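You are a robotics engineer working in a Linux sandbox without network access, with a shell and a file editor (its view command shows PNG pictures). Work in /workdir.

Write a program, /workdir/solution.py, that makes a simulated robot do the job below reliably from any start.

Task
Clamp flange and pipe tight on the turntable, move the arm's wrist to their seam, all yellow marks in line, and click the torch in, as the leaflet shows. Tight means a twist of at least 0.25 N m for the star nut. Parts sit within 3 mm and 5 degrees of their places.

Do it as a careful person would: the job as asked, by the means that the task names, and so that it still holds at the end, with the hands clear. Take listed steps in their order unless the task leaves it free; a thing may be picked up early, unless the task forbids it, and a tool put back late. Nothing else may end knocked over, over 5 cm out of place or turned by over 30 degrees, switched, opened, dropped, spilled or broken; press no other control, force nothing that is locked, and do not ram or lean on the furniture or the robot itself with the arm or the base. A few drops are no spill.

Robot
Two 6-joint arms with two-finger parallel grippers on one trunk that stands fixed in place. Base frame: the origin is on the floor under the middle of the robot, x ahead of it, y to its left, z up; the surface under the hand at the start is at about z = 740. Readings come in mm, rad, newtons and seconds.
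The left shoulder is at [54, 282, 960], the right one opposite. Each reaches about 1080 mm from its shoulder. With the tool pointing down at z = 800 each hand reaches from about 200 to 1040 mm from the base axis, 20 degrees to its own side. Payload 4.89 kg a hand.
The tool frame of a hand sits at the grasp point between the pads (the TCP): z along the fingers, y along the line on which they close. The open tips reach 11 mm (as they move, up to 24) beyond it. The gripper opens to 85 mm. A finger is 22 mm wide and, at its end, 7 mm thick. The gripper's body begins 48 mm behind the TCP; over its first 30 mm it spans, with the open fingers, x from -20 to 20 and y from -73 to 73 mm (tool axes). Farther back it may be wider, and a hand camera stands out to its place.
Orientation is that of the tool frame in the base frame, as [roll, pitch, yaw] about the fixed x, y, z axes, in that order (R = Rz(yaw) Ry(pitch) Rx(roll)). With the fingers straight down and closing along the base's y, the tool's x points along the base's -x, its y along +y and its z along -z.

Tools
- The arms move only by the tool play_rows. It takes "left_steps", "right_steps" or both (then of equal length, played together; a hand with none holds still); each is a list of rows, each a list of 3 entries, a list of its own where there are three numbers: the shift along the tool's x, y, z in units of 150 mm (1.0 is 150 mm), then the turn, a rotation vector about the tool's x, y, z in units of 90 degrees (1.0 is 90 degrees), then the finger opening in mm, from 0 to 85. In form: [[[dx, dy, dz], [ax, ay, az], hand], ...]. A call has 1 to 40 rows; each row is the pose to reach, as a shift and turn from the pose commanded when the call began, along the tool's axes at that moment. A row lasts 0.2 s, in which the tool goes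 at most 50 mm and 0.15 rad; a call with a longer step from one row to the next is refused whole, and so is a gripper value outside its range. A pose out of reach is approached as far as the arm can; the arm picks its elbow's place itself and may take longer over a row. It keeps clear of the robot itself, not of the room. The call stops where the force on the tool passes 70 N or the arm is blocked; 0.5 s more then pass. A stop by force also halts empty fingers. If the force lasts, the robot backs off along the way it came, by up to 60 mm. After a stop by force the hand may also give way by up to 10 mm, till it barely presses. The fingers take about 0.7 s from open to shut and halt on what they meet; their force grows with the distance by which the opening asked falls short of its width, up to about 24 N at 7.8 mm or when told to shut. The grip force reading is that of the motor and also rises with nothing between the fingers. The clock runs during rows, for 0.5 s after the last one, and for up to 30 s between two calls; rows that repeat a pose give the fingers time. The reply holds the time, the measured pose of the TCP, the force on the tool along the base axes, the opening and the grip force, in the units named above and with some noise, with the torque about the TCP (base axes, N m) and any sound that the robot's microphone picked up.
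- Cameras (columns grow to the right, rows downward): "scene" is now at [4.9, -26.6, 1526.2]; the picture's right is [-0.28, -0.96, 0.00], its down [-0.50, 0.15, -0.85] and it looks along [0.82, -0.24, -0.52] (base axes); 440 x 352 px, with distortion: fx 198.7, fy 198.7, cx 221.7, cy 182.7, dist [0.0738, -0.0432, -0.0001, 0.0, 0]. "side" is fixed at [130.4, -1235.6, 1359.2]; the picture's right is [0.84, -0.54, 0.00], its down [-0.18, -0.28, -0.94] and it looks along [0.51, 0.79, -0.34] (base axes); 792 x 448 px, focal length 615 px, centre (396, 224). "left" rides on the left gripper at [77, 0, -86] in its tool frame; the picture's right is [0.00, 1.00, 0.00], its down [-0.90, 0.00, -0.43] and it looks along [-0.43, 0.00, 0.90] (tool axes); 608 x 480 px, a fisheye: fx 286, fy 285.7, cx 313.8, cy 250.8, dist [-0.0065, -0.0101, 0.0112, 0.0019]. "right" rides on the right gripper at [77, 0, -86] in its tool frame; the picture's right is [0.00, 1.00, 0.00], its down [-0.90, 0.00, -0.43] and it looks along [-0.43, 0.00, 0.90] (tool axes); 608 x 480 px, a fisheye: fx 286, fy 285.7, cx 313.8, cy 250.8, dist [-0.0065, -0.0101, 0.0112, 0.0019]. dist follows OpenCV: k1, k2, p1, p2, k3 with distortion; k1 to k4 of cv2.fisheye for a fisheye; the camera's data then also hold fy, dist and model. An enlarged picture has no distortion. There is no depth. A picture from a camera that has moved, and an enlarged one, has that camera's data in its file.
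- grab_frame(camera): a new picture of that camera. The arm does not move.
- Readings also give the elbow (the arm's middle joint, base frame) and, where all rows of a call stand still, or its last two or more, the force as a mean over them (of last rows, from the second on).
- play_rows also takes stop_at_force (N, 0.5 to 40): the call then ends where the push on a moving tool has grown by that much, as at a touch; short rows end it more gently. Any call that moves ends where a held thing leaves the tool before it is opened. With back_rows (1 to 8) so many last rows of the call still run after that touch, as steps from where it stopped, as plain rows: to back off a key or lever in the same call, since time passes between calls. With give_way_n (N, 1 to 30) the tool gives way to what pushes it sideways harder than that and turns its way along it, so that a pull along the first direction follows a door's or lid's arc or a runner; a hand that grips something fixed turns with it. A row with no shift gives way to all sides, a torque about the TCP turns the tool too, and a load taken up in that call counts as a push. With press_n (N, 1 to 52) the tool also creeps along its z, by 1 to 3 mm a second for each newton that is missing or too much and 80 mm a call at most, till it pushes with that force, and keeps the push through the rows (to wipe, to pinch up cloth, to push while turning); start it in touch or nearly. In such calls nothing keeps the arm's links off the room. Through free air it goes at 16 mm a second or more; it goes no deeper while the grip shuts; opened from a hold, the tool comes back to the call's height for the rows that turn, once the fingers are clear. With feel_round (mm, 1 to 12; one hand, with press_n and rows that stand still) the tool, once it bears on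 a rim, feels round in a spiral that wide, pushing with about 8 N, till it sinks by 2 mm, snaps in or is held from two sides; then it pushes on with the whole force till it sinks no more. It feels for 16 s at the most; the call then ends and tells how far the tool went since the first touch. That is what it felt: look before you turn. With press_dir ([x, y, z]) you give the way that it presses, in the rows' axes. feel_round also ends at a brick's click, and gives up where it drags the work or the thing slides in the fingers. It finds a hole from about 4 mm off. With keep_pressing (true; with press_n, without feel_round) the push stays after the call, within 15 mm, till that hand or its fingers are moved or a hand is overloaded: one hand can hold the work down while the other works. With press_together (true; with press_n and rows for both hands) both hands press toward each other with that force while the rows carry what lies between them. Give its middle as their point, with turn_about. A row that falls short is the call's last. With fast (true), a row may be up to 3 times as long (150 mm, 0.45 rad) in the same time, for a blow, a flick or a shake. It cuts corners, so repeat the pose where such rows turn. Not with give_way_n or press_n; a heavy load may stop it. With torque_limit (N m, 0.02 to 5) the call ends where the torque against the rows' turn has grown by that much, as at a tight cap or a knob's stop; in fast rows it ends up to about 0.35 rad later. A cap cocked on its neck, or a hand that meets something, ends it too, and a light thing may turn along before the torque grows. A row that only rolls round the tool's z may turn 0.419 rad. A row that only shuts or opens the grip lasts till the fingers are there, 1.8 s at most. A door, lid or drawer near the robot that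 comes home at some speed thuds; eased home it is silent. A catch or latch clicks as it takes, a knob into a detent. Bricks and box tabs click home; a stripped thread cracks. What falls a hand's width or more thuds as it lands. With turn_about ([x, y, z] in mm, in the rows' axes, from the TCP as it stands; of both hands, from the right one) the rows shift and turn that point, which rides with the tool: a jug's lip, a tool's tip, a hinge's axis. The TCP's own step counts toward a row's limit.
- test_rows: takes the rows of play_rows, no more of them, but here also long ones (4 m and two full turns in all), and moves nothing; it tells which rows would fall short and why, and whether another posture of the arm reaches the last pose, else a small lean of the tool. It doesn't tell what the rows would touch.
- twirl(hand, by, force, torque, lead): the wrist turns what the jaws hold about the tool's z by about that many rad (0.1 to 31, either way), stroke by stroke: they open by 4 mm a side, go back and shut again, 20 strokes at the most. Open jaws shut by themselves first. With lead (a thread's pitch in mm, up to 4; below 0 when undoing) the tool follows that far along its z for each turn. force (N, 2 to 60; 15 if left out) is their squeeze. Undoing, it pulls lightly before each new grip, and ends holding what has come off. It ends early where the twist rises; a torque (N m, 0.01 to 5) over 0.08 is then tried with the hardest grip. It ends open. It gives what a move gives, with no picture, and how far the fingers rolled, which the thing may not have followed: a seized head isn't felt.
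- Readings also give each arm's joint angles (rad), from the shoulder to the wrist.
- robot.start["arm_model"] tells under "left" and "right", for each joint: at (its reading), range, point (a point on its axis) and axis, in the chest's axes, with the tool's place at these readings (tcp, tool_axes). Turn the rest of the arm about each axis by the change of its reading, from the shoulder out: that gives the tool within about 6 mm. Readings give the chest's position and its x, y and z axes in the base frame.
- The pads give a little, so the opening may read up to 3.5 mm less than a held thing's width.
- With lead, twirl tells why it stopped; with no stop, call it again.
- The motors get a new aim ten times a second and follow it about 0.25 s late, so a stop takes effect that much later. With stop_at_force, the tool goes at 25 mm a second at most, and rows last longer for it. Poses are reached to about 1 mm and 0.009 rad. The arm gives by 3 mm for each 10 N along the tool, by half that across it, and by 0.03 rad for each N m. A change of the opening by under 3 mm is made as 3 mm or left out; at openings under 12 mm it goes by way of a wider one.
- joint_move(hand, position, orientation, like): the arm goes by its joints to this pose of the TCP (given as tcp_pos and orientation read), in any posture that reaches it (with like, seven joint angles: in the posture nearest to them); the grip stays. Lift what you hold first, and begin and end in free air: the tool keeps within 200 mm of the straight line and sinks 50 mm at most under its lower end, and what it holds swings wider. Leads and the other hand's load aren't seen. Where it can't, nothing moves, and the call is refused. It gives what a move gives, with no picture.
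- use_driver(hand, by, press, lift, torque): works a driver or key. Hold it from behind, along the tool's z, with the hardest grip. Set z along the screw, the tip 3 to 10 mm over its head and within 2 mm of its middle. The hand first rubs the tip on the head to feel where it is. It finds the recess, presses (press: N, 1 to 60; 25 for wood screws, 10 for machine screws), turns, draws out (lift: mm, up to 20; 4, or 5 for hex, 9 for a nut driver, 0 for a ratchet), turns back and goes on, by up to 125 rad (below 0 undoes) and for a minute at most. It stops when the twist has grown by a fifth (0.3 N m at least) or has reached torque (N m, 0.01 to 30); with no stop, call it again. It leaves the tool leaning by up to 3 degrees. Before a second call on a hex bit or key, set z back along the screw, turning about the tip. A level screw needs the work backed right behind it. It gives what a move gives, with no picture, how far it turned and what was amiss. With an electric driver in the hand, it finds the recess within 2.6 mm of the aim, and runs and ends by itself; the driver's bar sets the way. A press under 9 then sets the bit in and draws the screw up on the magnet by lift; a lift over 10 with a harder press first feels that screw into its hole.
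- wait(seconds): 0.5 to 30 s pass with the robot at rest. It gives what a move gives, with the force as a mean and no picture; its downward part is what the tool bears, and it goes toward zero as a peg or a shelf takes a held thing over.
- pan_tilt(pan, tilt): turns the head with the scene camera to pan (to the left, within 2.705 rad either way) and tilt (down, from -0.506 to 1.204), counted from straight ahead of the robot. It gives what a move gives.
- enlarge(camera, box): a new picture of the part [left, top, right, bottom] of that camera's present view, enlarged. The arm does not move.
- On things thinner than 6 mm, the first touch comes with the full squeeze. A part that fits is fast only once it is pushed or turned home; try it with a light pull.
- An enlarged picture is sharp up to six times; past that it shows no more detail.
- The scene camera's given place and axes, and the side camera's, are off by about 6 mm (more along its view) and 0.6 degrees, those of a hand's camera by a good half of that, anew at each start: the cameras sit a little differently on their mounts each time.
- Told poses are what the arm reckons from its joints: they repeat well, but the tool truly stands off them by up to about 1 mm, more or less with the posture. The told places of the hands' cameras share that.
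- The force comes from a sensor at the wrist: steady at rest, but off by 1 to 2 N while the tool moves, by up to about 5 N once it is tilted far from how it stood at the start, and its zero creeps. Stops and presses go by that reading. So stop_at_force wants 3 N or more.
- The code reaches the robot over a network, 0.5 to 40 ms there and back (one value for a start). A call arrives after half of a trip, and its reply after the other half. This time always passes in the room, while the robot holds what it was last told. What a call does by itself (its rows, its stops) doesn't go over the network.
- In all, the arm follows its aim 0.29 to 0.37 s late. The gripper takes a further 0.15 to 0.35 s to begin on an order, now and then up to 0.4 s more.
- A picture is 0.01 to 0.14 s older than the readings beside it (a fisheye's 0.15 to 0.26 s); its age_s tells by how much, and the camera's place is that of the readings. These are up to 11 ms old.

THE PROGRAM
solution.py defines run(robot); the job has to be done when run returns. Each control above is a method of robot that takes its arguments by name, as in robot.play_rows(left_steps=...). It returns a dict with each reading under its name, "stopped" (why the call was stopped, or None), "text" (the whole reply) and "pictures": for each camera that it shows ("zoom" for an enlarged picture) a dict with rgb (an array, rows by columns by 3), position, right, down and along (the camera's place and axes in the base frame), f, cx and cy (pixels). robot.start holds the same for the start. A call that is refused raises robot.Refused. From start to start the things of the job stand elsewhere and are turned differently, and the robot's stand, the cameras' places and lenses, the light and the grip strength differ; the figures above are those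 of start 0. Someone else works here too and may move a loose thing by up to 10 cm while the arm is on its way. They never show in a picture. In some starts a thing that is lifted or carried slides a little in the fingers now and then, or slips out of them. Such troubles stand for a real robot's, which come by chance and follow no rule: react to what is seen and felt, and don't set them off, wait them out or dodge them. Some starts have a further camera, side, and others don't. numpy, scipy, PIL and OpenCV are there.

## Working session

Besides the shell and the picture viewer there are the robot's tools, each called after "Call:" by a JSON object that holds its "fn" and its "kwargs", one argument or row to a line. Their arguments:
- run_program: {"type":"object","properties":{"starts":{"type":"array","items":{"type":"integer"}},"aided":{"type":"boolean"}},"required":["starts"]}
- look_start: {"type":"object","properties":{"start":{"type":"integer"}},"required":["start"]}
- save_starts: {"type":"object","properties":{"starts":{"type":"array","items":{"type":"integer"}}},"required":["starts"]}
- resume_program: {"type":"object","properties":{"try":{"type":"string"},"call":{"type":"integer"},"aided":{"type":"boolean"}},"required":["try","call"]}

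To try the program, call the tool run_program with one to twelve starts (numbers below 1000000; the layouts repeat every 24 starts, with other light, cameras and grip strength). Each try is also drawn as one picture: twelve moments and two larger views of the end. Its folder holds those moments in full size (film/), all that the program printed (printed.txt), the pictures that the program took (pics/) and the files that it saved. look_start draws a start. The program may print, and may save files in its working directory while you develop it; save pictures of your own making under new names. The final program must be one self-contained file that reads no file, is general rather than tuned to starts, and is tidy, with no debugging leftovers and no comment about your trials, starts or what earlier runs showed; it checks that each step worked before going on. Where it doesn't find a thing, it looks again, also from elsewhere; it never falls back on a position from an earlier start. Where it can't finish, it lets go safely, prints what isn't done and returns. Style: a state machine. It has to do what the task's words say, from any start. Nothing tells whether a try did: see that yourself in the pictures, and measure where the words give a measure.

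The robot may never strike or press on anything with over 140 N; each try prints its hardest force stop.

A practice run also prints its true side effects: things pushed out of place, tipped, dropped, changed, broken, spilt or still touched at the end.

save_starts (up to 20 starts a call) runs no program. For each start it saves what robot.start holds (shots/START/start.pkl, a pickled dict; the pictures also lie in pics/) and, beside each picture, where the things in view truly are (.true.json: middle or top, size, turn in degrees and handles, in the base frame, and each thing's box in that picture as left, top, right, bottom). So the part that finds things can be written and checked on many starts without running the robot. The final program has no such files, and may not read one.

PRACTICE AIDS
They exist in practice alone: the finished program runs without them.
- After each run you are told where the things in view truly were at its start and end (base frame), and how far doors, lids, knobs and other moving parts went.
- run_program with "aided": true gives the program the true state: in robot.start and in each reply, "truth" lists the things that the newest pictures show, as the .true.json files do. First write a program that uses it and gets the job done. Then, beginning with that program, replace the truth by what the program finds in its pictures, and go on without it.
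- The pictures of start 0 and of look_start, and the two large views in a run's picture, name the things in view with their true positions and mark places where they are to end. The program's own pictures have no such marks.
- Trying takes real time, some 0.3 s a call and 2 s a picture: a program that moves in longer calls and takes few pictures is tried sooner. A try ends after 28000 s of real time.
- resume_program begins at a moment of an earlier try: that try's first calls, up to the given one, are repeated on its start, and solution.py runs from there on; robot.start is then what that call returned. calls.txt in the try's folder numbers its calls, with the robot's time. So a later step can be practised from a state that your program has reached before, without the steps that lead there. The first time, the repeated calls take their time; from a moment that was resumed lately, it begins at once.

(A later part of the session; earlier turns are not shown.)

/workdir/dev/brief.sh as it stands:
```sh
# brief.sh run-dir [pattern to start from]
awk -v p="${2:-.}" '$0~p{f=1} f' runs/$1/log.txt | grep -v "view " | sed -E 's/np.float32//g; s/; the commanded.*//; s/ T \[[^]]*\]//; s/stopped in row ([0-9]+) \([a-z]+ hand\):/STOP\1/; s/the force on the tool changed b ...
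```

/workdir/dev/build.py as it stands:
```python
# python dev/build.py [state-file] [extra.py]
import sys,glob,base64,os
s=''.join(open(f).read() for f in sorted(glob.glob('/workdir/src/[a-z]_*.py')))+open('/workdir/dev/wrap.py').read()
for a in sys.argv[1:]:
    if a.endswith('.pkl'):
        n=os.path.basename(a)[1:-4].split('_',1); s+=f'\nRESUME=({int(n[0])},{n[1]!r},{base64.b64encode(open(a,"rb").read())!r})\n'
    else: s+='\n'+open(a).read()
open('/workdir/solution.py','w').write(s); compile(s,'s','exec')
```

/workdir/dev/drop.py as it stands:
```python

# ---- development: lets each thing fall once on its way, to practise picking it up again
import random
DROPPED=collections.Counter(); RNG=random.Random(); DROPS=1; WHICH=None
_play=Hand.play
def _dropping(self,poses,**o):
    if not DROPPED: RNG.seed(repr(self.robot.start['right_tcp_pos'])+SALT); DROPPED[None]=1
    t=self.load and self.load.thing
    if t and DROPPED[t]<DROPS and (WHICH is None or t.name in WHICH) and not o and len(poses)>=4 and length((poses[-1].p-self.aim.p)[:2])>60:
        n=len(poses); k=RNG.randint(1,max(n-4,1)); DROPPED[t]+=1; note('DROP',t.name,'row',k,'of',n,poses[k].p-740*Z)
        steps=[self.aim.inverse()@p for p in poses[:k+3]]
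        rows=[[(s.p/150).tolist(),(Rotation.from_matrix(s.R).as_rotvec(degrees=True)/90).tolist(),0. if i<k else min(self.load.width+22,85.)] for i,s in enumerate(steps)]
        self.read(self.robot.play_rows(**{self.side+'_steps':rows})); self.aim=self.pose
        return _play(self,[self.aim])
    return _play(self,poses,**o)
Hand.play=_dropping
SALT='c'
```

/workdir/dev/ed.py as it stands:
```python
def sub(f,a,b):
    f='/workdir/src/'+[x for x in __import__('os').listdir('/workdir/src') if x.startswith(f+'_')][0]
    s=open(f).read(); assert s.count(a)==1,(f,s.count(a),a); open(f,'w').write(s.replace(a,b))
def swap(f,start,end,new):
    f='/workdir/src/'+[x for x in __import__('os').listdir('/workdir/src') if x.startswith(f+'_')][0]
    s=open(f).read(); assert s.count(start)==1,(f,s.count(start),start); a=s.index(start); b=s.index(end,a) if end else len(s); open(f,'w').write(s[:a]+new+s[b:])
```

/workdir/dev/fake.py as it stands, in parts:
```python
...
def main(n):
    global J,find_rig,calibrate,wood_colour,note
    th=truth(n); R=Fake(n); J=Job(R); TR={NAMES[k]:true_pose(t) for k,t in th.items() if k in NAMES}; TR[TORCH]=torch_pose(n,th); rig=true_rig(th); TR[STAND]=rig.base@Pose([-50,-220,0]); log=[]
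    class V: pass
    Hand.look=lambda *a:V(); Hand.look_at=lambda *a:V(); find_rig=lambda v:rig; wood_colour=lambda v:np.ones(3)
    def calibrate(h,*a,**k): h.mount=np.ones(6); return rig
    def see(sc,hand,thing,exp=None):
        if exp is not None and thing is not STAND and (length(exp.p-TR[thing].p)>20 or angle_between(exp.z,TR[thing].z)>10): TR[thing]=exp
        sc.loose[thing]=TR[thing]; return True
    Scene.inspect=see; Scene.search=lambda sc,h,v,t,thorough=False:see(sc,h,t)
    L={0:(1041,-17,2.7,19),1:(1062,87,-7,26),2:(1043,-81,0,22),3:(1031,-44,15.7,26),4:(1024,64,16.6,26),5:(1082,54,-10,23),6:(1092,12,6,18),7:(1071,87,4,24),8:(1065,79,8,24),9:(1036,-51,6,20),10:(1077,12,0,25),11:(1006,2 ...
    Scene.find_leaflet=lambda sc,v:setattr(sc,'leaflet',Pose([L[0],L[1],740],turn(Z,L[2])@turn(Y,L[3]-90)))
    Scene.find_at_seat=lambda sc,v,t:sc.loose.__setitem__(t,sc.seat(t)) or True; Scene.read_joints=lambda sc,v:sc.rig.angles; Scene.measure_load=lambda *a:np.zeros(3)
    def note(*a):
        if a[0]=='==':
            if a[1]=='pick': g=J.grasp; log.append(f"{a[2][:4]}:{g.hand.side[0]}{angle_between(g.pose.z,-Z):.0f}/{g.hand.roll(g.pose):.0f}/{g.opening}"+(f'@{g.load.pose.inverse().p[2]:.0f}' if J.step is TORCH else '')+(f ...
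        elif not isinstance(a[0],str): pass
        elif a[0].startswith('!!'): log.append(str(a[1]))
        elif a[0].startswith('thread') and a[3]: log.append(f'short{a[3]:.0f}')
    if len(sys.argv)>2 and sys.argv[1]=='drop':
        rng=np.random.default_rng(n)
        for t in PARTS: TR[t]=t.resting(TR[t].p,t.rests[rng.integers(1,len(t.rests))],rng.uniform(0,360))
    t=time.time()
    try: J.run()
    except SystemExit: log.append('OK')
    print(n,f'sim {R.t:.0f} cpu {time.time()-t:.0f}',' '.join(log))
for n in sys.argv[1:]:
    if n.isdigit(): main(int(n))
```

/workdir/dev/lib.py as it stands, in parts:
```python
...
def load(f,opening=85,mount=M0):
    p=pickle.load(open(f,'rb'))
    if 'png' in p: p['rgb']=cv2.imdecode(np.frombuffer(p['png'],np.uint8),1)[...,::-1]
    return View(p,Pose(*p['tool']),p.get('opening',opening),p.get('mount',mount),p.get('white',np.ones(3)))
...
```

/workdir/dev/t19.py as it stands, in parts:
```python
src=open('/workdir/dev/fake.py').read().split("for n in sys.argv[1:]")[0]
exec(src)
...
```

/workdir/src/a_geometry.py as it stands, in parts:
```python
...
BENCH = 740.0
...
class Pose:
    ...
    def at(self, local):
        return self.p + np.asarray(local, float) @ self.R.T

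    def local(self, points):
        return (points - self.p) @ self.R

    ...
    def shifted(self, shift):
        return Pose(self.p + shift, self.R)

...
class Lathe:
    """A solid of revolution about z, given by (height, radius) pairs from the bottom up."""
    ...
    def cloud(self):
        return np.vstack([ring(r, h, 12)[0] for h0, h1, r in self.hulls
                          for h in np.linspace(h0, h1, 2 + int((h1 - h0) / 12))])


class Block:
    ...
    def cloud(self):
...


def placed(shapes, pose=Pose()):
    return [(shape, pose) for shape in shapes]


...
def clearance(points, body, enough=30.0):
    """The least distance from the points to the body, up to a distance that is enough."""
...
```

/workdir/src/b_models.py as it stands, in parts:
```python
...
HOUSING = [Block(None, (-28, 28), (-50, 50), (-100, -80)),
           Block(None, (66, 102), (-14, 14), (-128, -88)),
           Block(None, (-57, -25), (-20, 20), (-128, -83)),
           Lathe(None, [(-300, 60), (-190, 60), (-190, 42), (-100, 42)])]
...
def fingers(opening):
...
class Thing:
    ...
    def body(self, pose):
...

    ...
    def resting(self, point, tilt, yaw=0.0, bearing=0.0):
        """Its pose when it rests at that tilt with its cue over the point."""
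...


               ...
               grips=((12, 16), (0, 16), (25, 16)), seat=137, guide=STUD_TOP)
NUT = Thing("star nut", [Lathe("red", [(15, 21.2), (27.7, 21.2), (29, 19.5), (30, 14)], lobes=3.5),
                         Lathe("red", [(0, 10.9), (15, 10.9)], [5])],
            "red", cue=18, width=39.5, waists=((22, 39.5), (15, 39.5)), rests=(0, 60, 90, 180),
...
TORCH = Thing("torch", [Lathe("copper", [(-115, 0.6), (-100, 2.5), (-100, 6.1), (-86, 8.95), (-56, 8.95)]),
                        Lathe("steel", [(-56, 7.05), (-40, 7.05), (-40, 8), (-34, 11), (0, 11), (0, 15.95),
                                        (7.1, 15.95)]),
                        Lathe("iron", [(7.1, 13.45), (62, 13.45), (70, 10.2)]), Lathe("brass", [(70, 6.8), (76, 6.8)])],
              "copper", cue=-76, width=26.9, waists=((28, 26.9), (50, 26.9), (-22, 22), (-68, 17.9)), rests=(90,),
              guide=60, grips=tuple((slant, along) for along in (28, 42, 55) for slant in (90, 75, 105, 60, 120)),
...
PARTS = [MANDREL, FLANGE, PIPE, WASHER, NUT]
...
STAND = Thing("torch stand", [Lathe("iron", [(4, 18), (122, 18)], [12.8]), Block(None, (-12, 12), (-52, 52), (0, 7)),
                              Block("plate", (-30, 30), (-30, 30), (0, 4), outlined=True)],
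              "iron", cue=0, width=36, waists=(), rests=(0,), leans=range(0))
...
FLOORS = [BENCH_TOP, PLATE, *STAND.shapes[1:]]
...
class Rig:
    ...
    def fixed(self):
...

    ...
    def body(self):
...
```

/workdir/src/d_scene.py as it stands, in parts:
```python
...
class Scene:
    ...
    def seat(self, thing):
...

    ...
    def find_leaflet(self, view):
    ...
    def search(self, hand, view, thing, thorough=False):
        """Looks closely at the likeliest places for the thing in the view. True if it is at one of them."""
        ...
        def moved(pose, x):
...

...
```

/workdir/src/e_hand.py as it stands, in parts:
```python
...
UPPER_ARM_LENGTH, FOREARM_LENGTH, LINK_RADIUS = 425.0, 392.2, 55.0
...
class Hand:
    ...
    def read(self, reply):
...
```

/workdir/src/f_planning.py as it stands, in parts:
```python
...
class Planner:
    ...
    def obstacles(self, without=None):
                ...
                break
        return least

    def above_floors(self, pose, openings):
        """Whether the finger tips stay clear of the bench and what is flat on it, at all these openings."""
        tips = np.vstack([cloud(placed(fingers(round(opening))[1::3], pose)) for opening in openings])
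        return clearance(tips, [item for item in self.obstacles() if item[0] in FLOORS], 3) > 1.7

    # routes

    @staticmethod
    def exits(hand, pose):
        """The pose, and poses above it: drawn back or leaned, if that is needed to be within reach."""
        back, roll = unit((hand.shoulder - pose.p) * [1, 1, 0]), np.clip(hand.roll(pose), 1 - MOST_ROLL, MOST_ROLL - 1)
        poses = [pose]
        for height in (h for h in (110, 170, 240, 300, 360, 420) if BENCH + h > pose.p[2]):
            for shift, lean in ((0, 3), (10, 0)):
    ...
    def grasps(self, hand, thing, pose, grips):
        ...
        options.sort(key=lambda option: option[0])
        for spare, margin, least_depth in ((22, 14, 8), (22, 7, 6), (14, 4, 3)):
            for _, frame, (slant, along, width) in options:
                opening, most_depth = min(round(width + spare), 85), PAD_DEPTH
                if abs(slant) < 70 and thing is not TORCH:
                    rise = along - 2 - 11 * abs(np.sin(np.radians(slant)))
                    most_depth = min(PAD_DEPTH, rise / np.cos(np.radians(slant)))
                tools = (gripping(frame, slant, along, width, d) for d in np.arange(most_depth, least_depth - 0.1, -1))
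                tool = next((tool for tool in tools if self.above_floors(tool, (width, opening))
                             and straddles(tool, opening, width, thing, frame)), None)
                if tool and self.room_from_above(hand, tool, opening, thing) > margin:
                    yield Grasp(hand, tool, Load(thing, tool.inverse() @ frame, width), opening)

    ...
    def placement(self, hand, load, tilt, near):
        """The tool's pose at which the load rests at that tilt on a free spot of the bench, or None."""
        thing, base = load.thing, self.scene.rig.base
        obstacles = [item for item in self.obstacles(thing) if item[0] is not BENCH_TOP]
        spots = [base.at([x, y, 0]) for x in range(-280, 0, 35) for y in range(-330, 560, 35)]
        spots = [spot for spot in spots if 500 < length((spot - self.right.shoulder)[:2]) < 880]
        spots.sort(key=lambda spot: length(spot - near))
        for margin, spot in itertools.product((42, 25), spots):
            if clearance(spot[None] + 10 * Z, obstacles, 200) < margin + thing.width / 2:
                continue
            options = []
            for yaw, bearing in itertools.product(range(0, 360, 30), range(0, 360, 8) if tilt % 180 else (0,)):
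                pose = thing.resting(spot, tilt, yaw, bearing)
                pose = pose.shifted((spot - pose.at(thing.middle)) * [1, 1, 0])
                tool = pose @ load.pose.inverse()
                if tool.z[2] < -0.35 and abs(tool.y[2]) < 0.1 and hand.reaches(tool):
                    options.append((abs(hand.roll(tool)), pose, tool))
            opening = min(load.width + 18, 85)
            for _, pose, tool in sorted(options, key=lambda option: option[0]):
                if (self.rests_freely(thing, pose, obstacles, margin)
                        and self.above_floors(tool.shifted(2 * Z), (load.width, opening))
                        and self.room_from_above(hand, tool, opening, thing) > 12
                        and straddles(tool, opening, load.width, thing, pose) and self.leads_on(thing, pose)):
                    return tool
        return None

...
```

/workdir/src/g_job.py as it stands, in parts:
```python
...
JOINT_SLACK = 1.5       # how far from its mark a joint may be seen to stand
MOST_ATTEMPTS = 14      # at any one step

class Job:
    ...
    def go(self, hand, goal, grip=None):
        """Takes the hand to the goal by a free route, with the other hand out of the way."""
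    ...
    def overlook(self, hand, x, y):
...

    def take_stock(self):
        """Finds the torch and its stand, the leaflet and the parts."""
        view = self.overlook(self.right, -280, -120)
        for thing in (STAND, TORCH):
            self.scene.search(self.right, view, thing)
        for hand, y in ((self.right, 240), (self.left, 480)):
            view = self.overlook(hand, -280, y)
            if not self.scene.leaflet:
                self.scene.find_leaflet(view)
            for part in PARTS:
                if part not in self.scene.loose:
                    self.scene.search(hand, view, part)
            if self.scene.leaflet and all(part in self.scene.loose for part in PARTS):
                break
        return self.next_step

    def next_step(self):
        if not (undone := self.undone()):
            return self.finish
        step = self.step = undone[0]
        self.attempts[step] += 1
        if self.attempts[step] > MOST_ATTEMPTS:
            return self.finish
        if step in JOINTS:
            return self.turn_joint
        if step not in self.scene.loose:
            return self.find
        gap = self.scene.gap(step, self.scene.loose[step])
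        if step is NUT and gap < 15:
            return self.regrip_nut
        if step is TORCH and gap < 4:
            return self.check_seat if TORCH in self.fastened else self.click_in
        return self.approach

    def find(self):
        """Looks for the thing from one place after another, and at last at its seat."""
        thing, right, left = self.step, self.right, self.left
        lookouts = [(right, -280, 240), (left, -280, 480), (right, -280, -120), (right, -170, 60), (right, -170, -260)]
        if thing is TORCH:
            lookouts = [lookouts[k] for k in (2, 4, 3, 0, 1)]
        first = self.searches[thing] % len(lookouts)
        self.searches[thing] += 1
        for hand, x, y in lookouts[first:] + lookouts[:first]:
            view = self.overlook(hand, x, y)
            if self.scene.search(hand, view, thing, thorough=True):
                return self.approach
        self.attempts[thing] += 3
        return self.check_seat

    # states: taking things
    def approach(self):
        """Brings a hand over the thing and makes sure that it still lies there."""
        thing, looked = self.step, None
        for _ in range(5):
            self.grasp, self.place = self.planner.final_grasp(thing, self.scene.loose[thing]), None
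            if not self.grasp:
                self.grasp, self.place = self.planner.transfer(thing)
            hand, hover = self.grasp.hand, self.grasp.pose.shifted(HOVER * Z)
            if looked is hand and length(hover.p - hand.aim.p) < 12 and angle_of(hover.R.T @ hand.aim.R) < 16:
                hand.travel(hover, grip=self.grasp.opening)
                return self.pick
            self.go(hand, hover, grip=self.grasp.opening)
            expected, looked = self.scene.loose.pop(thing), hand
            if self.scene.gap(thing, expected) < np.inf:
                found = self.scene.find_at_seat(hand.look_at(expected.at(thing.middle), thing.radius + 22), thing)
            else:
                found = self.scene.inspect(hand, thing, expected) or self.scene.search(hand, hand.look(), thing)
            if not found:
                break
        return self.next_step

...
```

View /workdir/my/t52.png

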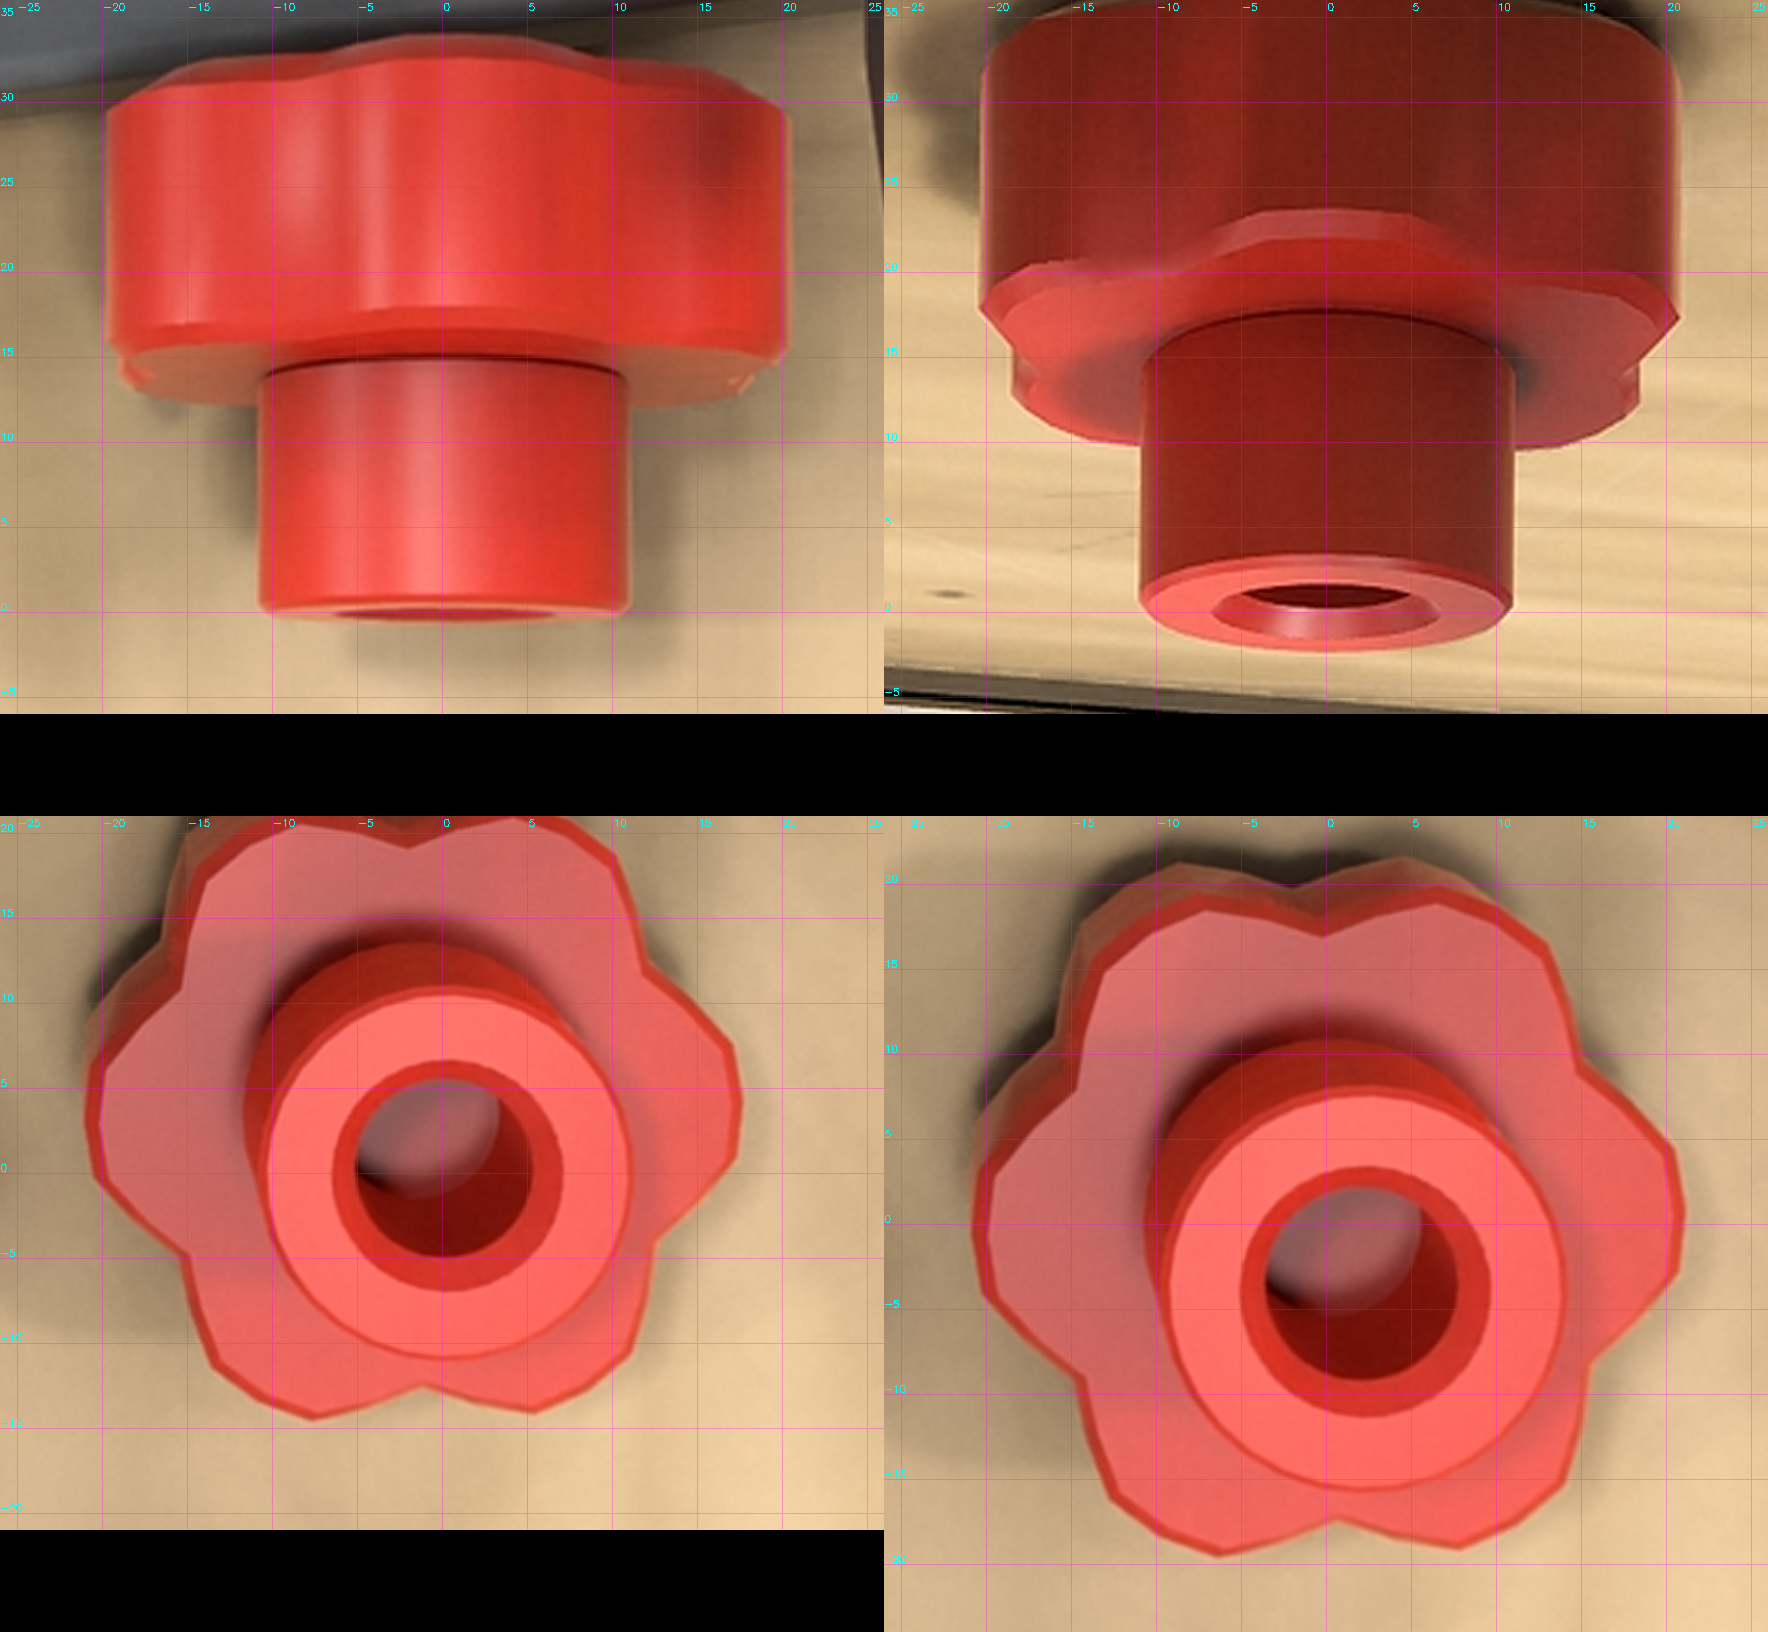

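```bash
cd /workdir && export OMP_NUM_THREADS=1 && python - <<'E'
exec(open('dev/ed.py').read())
sub('b','''[Lathe("red", [(15, 21.2), (27.7, 21.2), (29, 19.5), (30, 14)], lobes=3.5),
                         Lathe("red", [(0, 10.9), (15, 10.9)], [5])],''','''[Lathe("red", [(14, 20.1), (15, 21.1), (27.7, 21.1), (29, 19.5), (30, 14)], lobes=3.5),
                         Lathe("red", [(0, 10.9), (14, 10.9)], [6.5])],''')
E
python dev/t51.py 022_start15:215,218,230,234,236,239,244,321,50,202 022_start12:211,214,50,199 022_start17:233,258;  git -C /workdir status >/dev/null 2>&1; grep "identify star" runs/022_start15/log.txt | head -2;  grep "identify star" runs/022_start12/log.txt | head -2
```

```text
022_start15 50 1.41 0.91 [821.51   6.71 739.92] [ 0.01 -0.01  1.  ]
022_start15 202 1.36 0.86 [821.13   5.45 739.57] [ 0.01 -0.    1.  ]
022_start15 215 1.28 0.78 [768.91  57.28 770.03] [-0.01  0.01 -1.  ]
022_start15 218 1.4 0.9 [768.09  56.57 768.98] [ 0.01  0.01 -1.  ]
022_start15 230 1.19 0.69 [794.78 -22.71 749.49] [-0.42 -0.72  0.56]
022_start15 234 0.77 0.3 [794.74 -22.86 749.36] [-0.43 -0.72  0.54]
022_start15 236 1.4 0.9 [788.22 -17.65 760.01] [-0.08 -1.    0.01]
022_start15 239 1.31 0.81 [788.19 -17.98 760.02] [-0.08 -1.    0.01]
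022_start15 244 1.34 0.84 [788.12 -18.14 760.77] [-0.08 -1.    0.  ]
022_start15 321 1.35 0.85 [788.22 -18.02 759.51] [-0.08 -1.    0.01]
022_start12 50 1.43 0.93 [916.02 115.74 739.97] [-0.  0.  1.]
022_start12 199 1.36 0.86 [915.82 113.89 740.21] [ 0. -0.  1.]
022_start12 211 1.24 0.74 [933.73 122.81 770.03] [ 0. -0. -1.]
022_start12 214 1.34 0.84 [932.69 120.44 770.65] [-0. -0. -1.]
022_start17 233 1.34 0.84 [875.32  78.38 770.34] [-0.01 -0.   -1.  ]
022_start17 258 1.25 0.75 [876.04  79.95 769.99] [-0.    0.01 -1.  ]
identify star nut [1.44] [821.8   6.4 740. ] [0. 0. 1.]
identify star nut [1.44] [821.2   5.4 740. ] [ 0. -0.  1.]
identify star nut [1.43] [916.  115.9 740. ] [0. 0. 1.]
identify star nut [1.41] [916.1 113.9 740. ] [0. 0. 1.]
```

```bash
cd /workdir && bash dev/brief.sh 022_start15 "approach star nut call 199" | head -36; grep -c "left the tool" runs/02[012]_*/log.txt | grep -v ":0"
```

```text
== approach star nut call 199
200  330.1 r [821.2   6.2  89.2] z [0.0, 0.0, -1.0] q6 5 F [ 0.  -0.3  0.6] op 61.9 
201  331.1 r [821.4   6.   89.4] z [0.0, 0.0, -1.0] q6 5 F [ 0.1 -0.3  0.3] op 61.9 
identify star nut [1.44] [821.2   5.4 740. ] [ 0. -0.  1.]
203  332.2 r [821.4   5.2  89.6] z [0.0, 0.0, -1.0] q6 5 F [0.1 0.2 0.2] op 61.9 
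== pick star nut call 203
204  335.3 r [821.5   5.4  29.2] z [0.0, 0.0, -1.0] q6 5 F [ 0.2 -0.2  0.5] op 61.9 
205  337.4 r [821.5   5.4  29.1] z [0.0, -0.0, -1.0] q6 5 F [0.1 0.  0.5] op 39.4 
206  339.1 r [821.1   5.2  89.2] z [0.0, -0.0, -1.0] q6 5 F [ 0.1 -0.1 -0.5] op 27.5 STOP4 the held thing left the tool
!! mishap the star nut slipped out
== recover star nut call 206
207  340.6 r [821.1   5.2  89.2] z [0.0, -0.0, -1.0] q6 5 F [ 0.1 -0.1 -0.4] op 47.6 
208  342.9 r [820.9   5.4 129.3] z [0.0, -0.0, -1.0] q6 5 F [-0.1 -0.5 -0.1] op 47.6 
== check_seat star nut call 208
209  345.3 r [ 819.7 -129.8  214.7] z [0.32, 0.12, -0.94] q6 -0 F [0.6 0.5 0.2] op 85.3 
210  346.3 r [ 819.5 -130.1  214.9] z [0.32, 0.12, -0.94] q6 -0 F [0.6 0.4 0.3] op 85.3 
at seat star nut 0.23 [0.  0.  6.8] [-0.001, 0.001, 1.0]
== next_step star nut call 211
== find star nut call 211
212  348.4 r [ 639.3 -100.6  389.9] z [0.35, 0.0, -0.94] q6 18 F [0.7 0.7 0.5] op 85.3 
213  349.4 r [ 639.2 -100.5  390.1] z [0.34, -0.0, -0.94] q6 18 F [0.8 0.6 0.5] op 85.3 
identify star nut [1.1] [768.7  57.3 770. ] [ 0.  0. -1.]
== approach star nut call 215
216  359.1 r [760.4  69.1  83.3] z [0.45, -0.74, -0.5] q6 -73 F [0.2 0.5 4.1] op 62.6 
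217  360.2 r [761.3  68.8  82.9] z [0.45, -0.74, -0.5] q6 -73 F [-0.   0.5  4.3] op 62.6 
identify star nut [1.28] [768.2  57.  770. ] [ 0.  0. -1.]
219  363.6 r [761.2  68.8  82.8] z [0.46, -0.74, -0.5] q6 -74 F [0.4 0.5 4. ] op 62.6 
== pick star nut call 219
220  366.7 r [761.1  68.8  23.5] z [0.46, -0.73, -0.5] q6 -74 F [0.  0.7 4.3] op 62.6 
221  368.9 r [761.1  68.9  23.5] z [0.46, -0.74, -0.5] q6 -74 F [-0.1  0.3  5.6] op 39.4 
222  370.5 r [761.   68.8  82.8] z [0.46, -0.74, -0.5] q6 -74 F [0.  0.6 3.6] op 39.4 
== set_down star nut call 222
223  374.9 r [765.4  61.3  85.5] z [0.79, 0.02, -0.61] q6 -27 F [0.4 2.  1.5] op 8.2 STOP19 the held thing left the tool
!! mishap the star nut slipped out
== recover star nut call 223
224  376.4 r [765.3  61.3  85.6] z [0.79, 0.02, -0.61] q6 -27 F [0.9 1.9 1.6] op 27.9 
runs/020_start20/log.txt:1
runs/020_start22/log.txt:1
runs/020_start30/log.txt:1
runs/020_start42/log.txt:1
runs/020_start56/log.txt:1
runs/021_start2/log.txt:1
runs/021_start6/log.txt:1
runs/021_start8/log.txt:1
runs/022_start13/log.txt:1
runs/022_start15/log.txt:2
runs/022_start16/log.txt:4
runs/022_start17/log.txt:1
```

```bash
cd /workdir && export OMP_NUM_THREADS=1 && python - <<'E'
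exec(open('dev/ed.py').read())
swap('f','    def above_floors','    # routes','''    def above_floors(self, hand, pose, openings):
        """Whether the arm stays clear of the bench and what is flat on it, at all these openings."""
        floors, links = [item for item in self.obstacles() if item[0] in FLOORS], hand.links(pose)
        tips = np.vstack([cloud(placed(fingers(round(opening))[1::3], pose)) for opening in openings])
        return (clearance(tips, floors, 3) > 1.7 and clearance(cloud(placed(HOUSING, pose)), floors) > 6
                and links is not None and links[:, 2].min() > BENCH + LINK_RADIUS + 15)

''')
sub('f','if self.above_floors(tool, (width, opening))','if self.above_floors(hand, tool, (width, opening))')
sub('f','self.above_floors(tool.shifted(2 * Z), (load.width, opening))','self.above_floors(hand, tool.shifted(2 * Z), (load.width, opening))')
swap('g','    def take_stock','    def next_step','''    def take_stock(self):
        """Finds the torch stand, the leaflet and the things that lie about."""
        scene, unseen = self.scene, []
        for hand, y, things in ((self.right, -120, [STAND, TORCH]), (self.right, 240, PARTS), (self.left, 480, [])):
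            view = self.overlook(hand, -280, y)
            if y > 0 and not scene.leaflet:
                scene.find_leaflet(view)
            unseen = [thing for thing in unseen + things if not (thing in scene.fitted or scene.search(hand, view, thing))]
            if y > 0 and scene.leaflet and not unseen:
                break
        return self.next_step

''')
sub('g','''        """Looks for the thing from one place after another, and at last at its seat."""''','''        """Looks for the thing from one place after another; then at its seat, or at what else has moved."""''')
sub('g','''        self.attempts[thing] += 3
        return self.check_seat
''','''        self.attempts[thing] += 2
        return self.check_seat if self.searches[thing] % 2 else self.take_stock
''')
sub('g','''        thing, looked = self.step, None
        for _ in range(5):''','''        thing, looked = self.step, None
        for looks in range(5):''')
sub('g','''            self.go(hand, hover, grip=self.grasp.opening)
            expected''','''            self.go(hand, hover, grip=self.grasp.opening)
            if looked is hand and looks > 2:
                return self.pick
            expected''')
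E
cat > dev/t53.py <<'E'
# the planner on things that have fallen over, at random places
src=open('/workdir/dev/fake.py').read(); src=src[:src.index('for n in sys.argv[1:]:')]
src=src.replace("    t=time.time()\n","""    rng=np.random.default_rng(SEED); T=BYN[sys.argv[1]]; tilt=int(sys.argv[2])
    while True:
        p=rig.base.at([rng.uniform(-290,60),rng.uniform(130,600),0]); P=T.resting(p,tilt,rng.uniform(0,360),rng.uniform(0,60))
        if clearance(P.at(T.points),rig.fixed()+[i for k,v in TR.items() if k is not T for i in k.body(v)])>3: break
    TR[T]=P; log.append(str(rig.base.local(p)[:2].round()))
    _ns=J.next_step
    def ns():
        if J.scene.fitted[-1:]==[T]: raise SystemExit
        for q in PARTS[:PARTS.index(T)]:
            if q not in J.scene.fitted: J.scene.fitted.append(q); J.scene.loose.pop(q,None)
        return _ns()
    J.next_step=ns
    t=time.time()
""")
exec(src); BYN={t.name.split()[-1]:t for t in PARTS}
for SEED in range(int(sys.argv[3]),int(sys.argv[4])): main(SEED%20)
E
(timeout 500 python -u dev/t53.py nut 180 0 14 > my/a.txt 2>&1 & timeout 500 python -u dev/t53.py nut 90 0 14 > my/b.txt 2>&1; wait); cat my/a.txt my/b.txt | grep -v "^Not" | cut -c1-250
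```

```text
0 sim 88 cpu 3 [ -5. 559.] star:l60/-61/62->[663. 198.] star:r0/7/62->[667. 205.] star:r0/7/62 OK
1 sim 84 cpu 2 [-111.  577.] star:r60/-151/54->[659. 205.] star:r16/27/62->[670. 202.] star:r0/7/62 OK
2 sim 82 cpu 2 [-198.  270.] star:r60/-86/62->[663. -68.] star:r15/43/62->[670. -78.] star:r0/3/62 OK
3 sim 80 cpu 2 [-260.  241.] star:r60/-21/62->[ 663. -203.] star:r32/12/62->[ 669. -210.] star:r0/7/62 OK
4 sim 89 cpu 3 [ 40. 370.] star:l45/-26/62->[769.  86.] star:r45/-3/62->[757.  85.] star:r0/-3/62 OK
5 sim 88 cpu 4 [ -8. 510.] star:l60/-62/62->[663. 113.] star:r15/2/62->[670. 117.] star:r0/2/62 OK
6 sim 87 cpu 2 [ 56. 427.] star:l60/-106/62->[663. 143.] star:r15/3/62->[670. 147.] star:r0/4/62 OK
7 sim 88 cpu 2 [-71. 552.] star:l60/-39/62->[663. 178.] star:r0/6/62->[667. 185.] star:r0/6/62 OK
8 sim 86 cpu 2 [-176.  594.] star:l60/-20/62->[678. 158.] star:r0/4/62->[682. 165.] star:r0/4/62 OK
9 sim 88 cpu 3 [-39. 560.] star:l60/-47/62->[663. 198.] star:r0/7/62->[667. 205.] star:r0/7/62 OK
10 sim 84 cpu 1 [-141.  580.] star:r60/-146/62->[661. 205.] star:r16/27/62->[670. 202.] star:r0/7/62 OK
11 sim 82 cpu 1 [-245.  365.] star:r60/-52/62->[663.  37.] star:r30/44/62->[671.  28.] star:r0/-4/62 OK
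12 sim 82 cpu 2 [-202.  575.] star:r60/47/62->[661. 105.] star:r30/16/62->[671. 103.] star:r0/1/62 OK
13 sim 88 cpu 2 [ 13. 532.] star:l60/-54/62->[663. 178.] star:r0/6/62->[667. 185.] star:r0/6/62 OK
0 sim 64 cpu 1 [ -5. 559.] star:r45/-8/62->[777.  70.] star:r0/-5/62 OK
1 sim 70 cpu 1 [-111.  577.] star:l45/-36/62->[704. 170.] star:r0/3/62 OK
2 sim 76 cpu 3 [-198.  270.] star:r16/84/62->[670. -43.] star:r30/-7/62->[671. -42.] star:r0/6/62 OK
3 sim 64 cpu 1 [-260.  241.] star:r46/52/62->[ 632. -175.] star:r0/-4/62 OK
4 sim 86 cpu 3 [ 40. 370.] star:l47/6/54->[749.  86.] star:r31/42/62->[715.  80.] star:r0/-2/62 OK
5 sim 66 cpu 1 [ -8. 510.] star:r45/17/62->[777.  90.] star:r0/-4/62 OK
6 sim 73 cpu 1 [ 56. 427.] star:l31/102/62->[666. 145.] star:r0/4/62 OK
7 sim 72 cpu 1 [-71. 552.] star:l45/59/62->[704. 150.] star:r0/2/62 OK
8 sim 72 cpu 1 [-176.  594.] star:l45/-97/62->[684. 165.] star:r0/4/62 OK
9 sim 83 cpu 1 [-39. 560.] star:l15/41/62->[714. 170.] star:r20/17/62->[703. 166.] star:r0/3/62 OK
10 sim 64 cpu 1 [-141.  580.] star:r31/90/62->[665. 205.] star:r0/7/62 OK
11 sim 62 cpu 1 [-245.  365.] star:r45/-10/62->[680.  27.] star:r0/-4/62 OK
12 sim 71 cpu 1 [-202.  575.] star:l45/-59/62->[705. 108.] star:r0/-0/62 OK
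13 sim 83 cpu 1 [ 13. 532.] star:l17/59/62->[783.  78.] star:r15/51/62->[775.  77.] star:r0/-4/62 OK
```

```bash
cd /workdir && export OMP_NUM_THREADS=1 && ((timeout 250 python -u dev/t53.py mandrel 180 20 30; timeout 250 python -u dev/t53.py mandrel 112 30 42;  timeout 250 python -u dev/t53.py nut 60 30 42) > my/a.txt 2>&1 & (timeout 250 python -u dev/t53.py pipe 90 40 54; timeout 250 python -u dev/t53.py washer 90 60 66; timeout 250 python -u dev/t53.py flange 90 70 76) > my/b.txt 2>&1; wait); cat my/a.txt my/b.txt | grep -v "^Not" | cut -c1-200
```

```text
0 sim 83 cpu 6 [-192.  347.] mand:r30/59/70->[675. -22.] mand:r52/95/49->[662. -47.] mand:r25/6/49 short8 OK
1 sim 87 cpu 2 [-17. 415.] mand:r30/44/70->[684. -20.] mand:r52/-74/49->[662. -12.] mand:r25/-7/49 short8 OK
2 sim 89 cpu 2 [-129.  594.] mand:r30/4/70->[719. 155.] mand:r53/-66/41->[692. 170.] mand:r25/4/49 short8 OK
3 sim 88 cpu 2 [-61. 531.] mand:r30/25/70->[760. -44.] mand:r52/-129/49->[662. -77.] mand:r25/4/49 short8 OK
4 sim 93 cpu 3 [-30. 516.] mand:l30/4/70->[740. 141.] mand:r52/-113/49->[712. 143.] mand:r25/2/49 short8 OK
5 sim 85 cpu 6 [-234.  130.] mand:r30/5/70->[ 675. -247.] mand:r53/64/41->[ 657. -265.] mand:r25/2/49 short8 OK
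6 sim 87 cpu 2 [ -5. 388.] mand:r45/0/70->[788.  66.] mand:r52/-74/49->[662. 108.] mand:r25/2/49 short8 OK
7 sim 91 cpu 3 [ 36. 501.] mand:l30/-94/70->[771.  65.] mand:l52/-49/49->[660. 150.] mand:r25/4/49 short8 OK
8 sim 97 cpu 4 [  8. 546.] mand:l30/-84/70->[769. 110.] mand:r52/151/49->[712.  88.] mand:r25/-1/49 short8 OK
9 sim 90 cpu 3 [-272.  368.] mand:r30/27/70->[625.  56.] mand:l52/-26/49->[627.  72.] mand:r25/-0/49 short8 OK
10 sim 76 cpu 1 [-16. 538.] mand:l52/-120/49->[660. -75.] mand:r25/4/49 short8 OK
11 sim 94 cpu 5 [ 24. 373.] mand:r22/-30/70->[779.  20.] mand:l52/-95/49->[662.  37.] mand:r25/-4/49 short8 OK
12 sim 70 cpu 1 [-234.  399.] mand:r52/-103/49->[662. -77.] mand:r25/4/49 short8 OK
13 sim 89 cpu 1 [-135.  397.] mand:r10/60/49->[756. 121.] mand:l53/-19/41->[692. 115.] mand:r25/0/49 short8 OK
14 sim 76 cpu 1 [-289.  540.] mand:l52/-65/49->[625. 170.] mand:r25/6/49 short8 OK
15 sim 90 cpu 1 [-172.  345.] mand:r7/43/49->[755.  71.] mand:l53/-21/41->[692.  65.] mand:r25/-3/49 short8 OK
16 sim 85 cpu 5 [-227.  317.] mand:r7/57/49->[669. -30.] mand:r53/-81/41->[659. -49.] mand:r25/6/49 short8 OK
17 sim 90 cpu 2 [-44. 441.] mand:r16/4/70->[733.  93.] mand:l53/-19/41->[692. 100.] mand:r25/-1/49 short8 OK
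18 sim 76 cpu 1 [-137.  358.] mand:l52/-42/49->[662. 107.] mand:r25/32/49 short8 OK
19 sim 91 cpu 2 [-114.  383.] mand:r7/-27/49->[786. -10.] mand:l52/-57/49->[662. -13.] mand:r25/8/49 short8 OK
0 sim 90 cpu 2 [-35. 456.] mand:r16/53/70->[698. 163.] mand:l53/-24/41->[692. 170.] mand:r25/4/49 short8 OK
1 sim 90 cpu 40 [ 44. 491.] mand:l17/-55/49->[815.  42.] mand:l52/-95/49->[662.   2.] mand:r25/9/49 short8 OK
10 sim 72 cpu 1 [-16. 538.] star:l30/-119/62->[776.  67.] star:r0/10/62 OK
11 sim 62 cpu 2 [ 24. 373.] star:r20/-39/62->[811.  37.] star:r0/-8/62 OK
12 sim 70 cpu 1 [-50. 587.] star:l0/2/62->[633. 101.] star:r0/2/62 OK
13 sim 61 cpu 1 [-135.  397.] star:r16/50/62->[740. 112.] star:r0/-1/62 OK
14 sim 63 cpu 1 [-289.  540.] star:r15/-45/62->[635. 167.] star:r0/6/62 OK
15 sim 61 cpu 1 [-172.  345.] star:r30/43/62->[741.  28.] star:r0/-6/62 OK
16 sim 62 cpu 1 [-227.  317.] star:r32/61/62->[669.  -8.] star:r0/-6/62 OK
17 sim 70 cpu 1 [-44. 441.] star:l16/-27/62->[810.  33.] star:r0/7/62 OK
18 sim 61 cpu 1 [-137.  358.] star:r16/-17/62->[775.  27.] star:r0/-7/62 OK
19 sim 61 cpu 1 [-114.  383.] star:r16/-19/62->[775. -23.] star:r0/5/62 OK
0 sim 69 cpu 1 [-35. 456.] star:l0/9/62->[633. 131.] star:r0/4/62 OK
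1 sim 70 cpu 1 [ 44. 491.] star:l14/-44/62->[633. 131.] star:r0/4/62 OK
0 sim 68 cpu 1 [-35. 456.] pipe:r45/45/56->[775.  73.] pipe:r12/-5/56 OK
1 sim 73 cpu 1 [ 44. 491.] pipe:l31/-57/56->[815.  45.] pipe:r12/7/56 OK
2 sim 68 cpu 1 [-19. 336.] pipe:r45/-104/56->[701. 130.] pipe:r12/2/56 OK
3 sim 66 cpu 1 [-143.  342.] pipe:r45/30/56->[753. -75.] pipe:r12/2/56 OK
4 sim 68 cpu 1 [-233.  533.] pipe:r46/-17/48->[696. 174.] pipe:r12/5/56 OK
5 sim 70 cpu 1 [ -6. 537.] pipe:r30/-21/56->[771.  90.] pipe:r12/-4/56 OK
6 sim 68 cpu 1 [-202.  526.] pipe:r45/32/56->[680. 176.] pipe:r12/6/56 OK
7 sim 70 cpu 1 [-30. 484.] pipe:r34/46/48->[730. 124.] pipe:r12/-1/56 OK
8 sim 73 cpu 1 [-62. 536.] pipe:l45/-30/56->[733. 135.] pipe:r12/1/56 OK
9 sim 68 cpu 1 [-163.  409.] pipe:r45/-108/56->[772.  60.] pipe:r12/-5/56 OK
10 sim 67 cpu 1 [-14. 522.] pipe:r45/9/56->[775.  73.] pipe:r12/-5/56 OK
11 sim 68 cpu 1 [-142.  361.] pipe:r45/-122/56->[736.  25.] pipe:r12/-6/56 OK
12 sim 68 cpu 1 [-74. 400.] pipe:r45/9/56->[855. -43.] pipe:r12/2/56 OK
13 sim 66 cpu 1 [-286.  468.] pipe:r45/83/56->[632. 145.] pipe:r12/5/56 OK
0 sim 65 cpu 1 [ 12. 389.] wash:r45/30/62->[809.  40.] wash:r12/-8/62 OK
1 sim 66 cpu 1 [-159.  493.] wash:r45/-29/62->[716. 160.] wash:r12/4/62 OK
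2 sim 65 cpu 1 [-77. 481.] wash:r30/100/54->[662. 143.] wash:r12/3/62 OK
3 sim 67 cpu 1 [-94. 596.] wash:r45/139/62->[735.  99.] wash:r12/-1/62 OK
4 sim 65 cpu 1 [ 40. 376.] wash:r46/2/54->[719. 125.] wash:r12/-32/62 OK
5 sim 67 cpu 1 [-273.  374.] wash:r45/-98/62->[630. -26.] wash:r12/-7/62 OK
10 sim 66 cpu 1 [-157.  470.] flan:r45/77/80->[775.  73.] flan:r25/10/80 short12 OK
11 sim 66 cpu 1 [-201.  378.] flan:r45/100/80->[702.  25.] flan:r25/-5/80 short12 OK
12 sim 70 cpu 1 [-188.  578.] flan:r45/-109/80->[772.  65.] flan:r25/-5/80 short12 OK
13 sim 67 cpu 1 [-213.  145.] flan:r45/-105/80->[ 665. -130.] flan:r25/-1/80 short12 OK
14 sim 69 cpu 1 [ 23. 375.] flan:r30/134/72->[629.  36.] flan:r25/-3/80 short12 OK
15 sim 68 cpu 1 [-215.  202.] flan:r45/129/80->[ 665. -145.] flan:r25/-3/80 short12 OK
```

```bash
cd /workdir && export OMP_NUM_THREADS=1 && cat dev/stop_nut.py && python - <<'E'
exec(open('dev/ed.py').read())
sub('g','MOST_ATTEMPTS = 14 ','MOST_ATTEMPTS = 24 ')
sub('g','self.attempts[thing] += 2','self.attempts[thing] += 4')
E
python dev/build.py dev/drop.py dev/stop_nut.py
```

```text
STOP=lambda job,state: state=='tighten'
```

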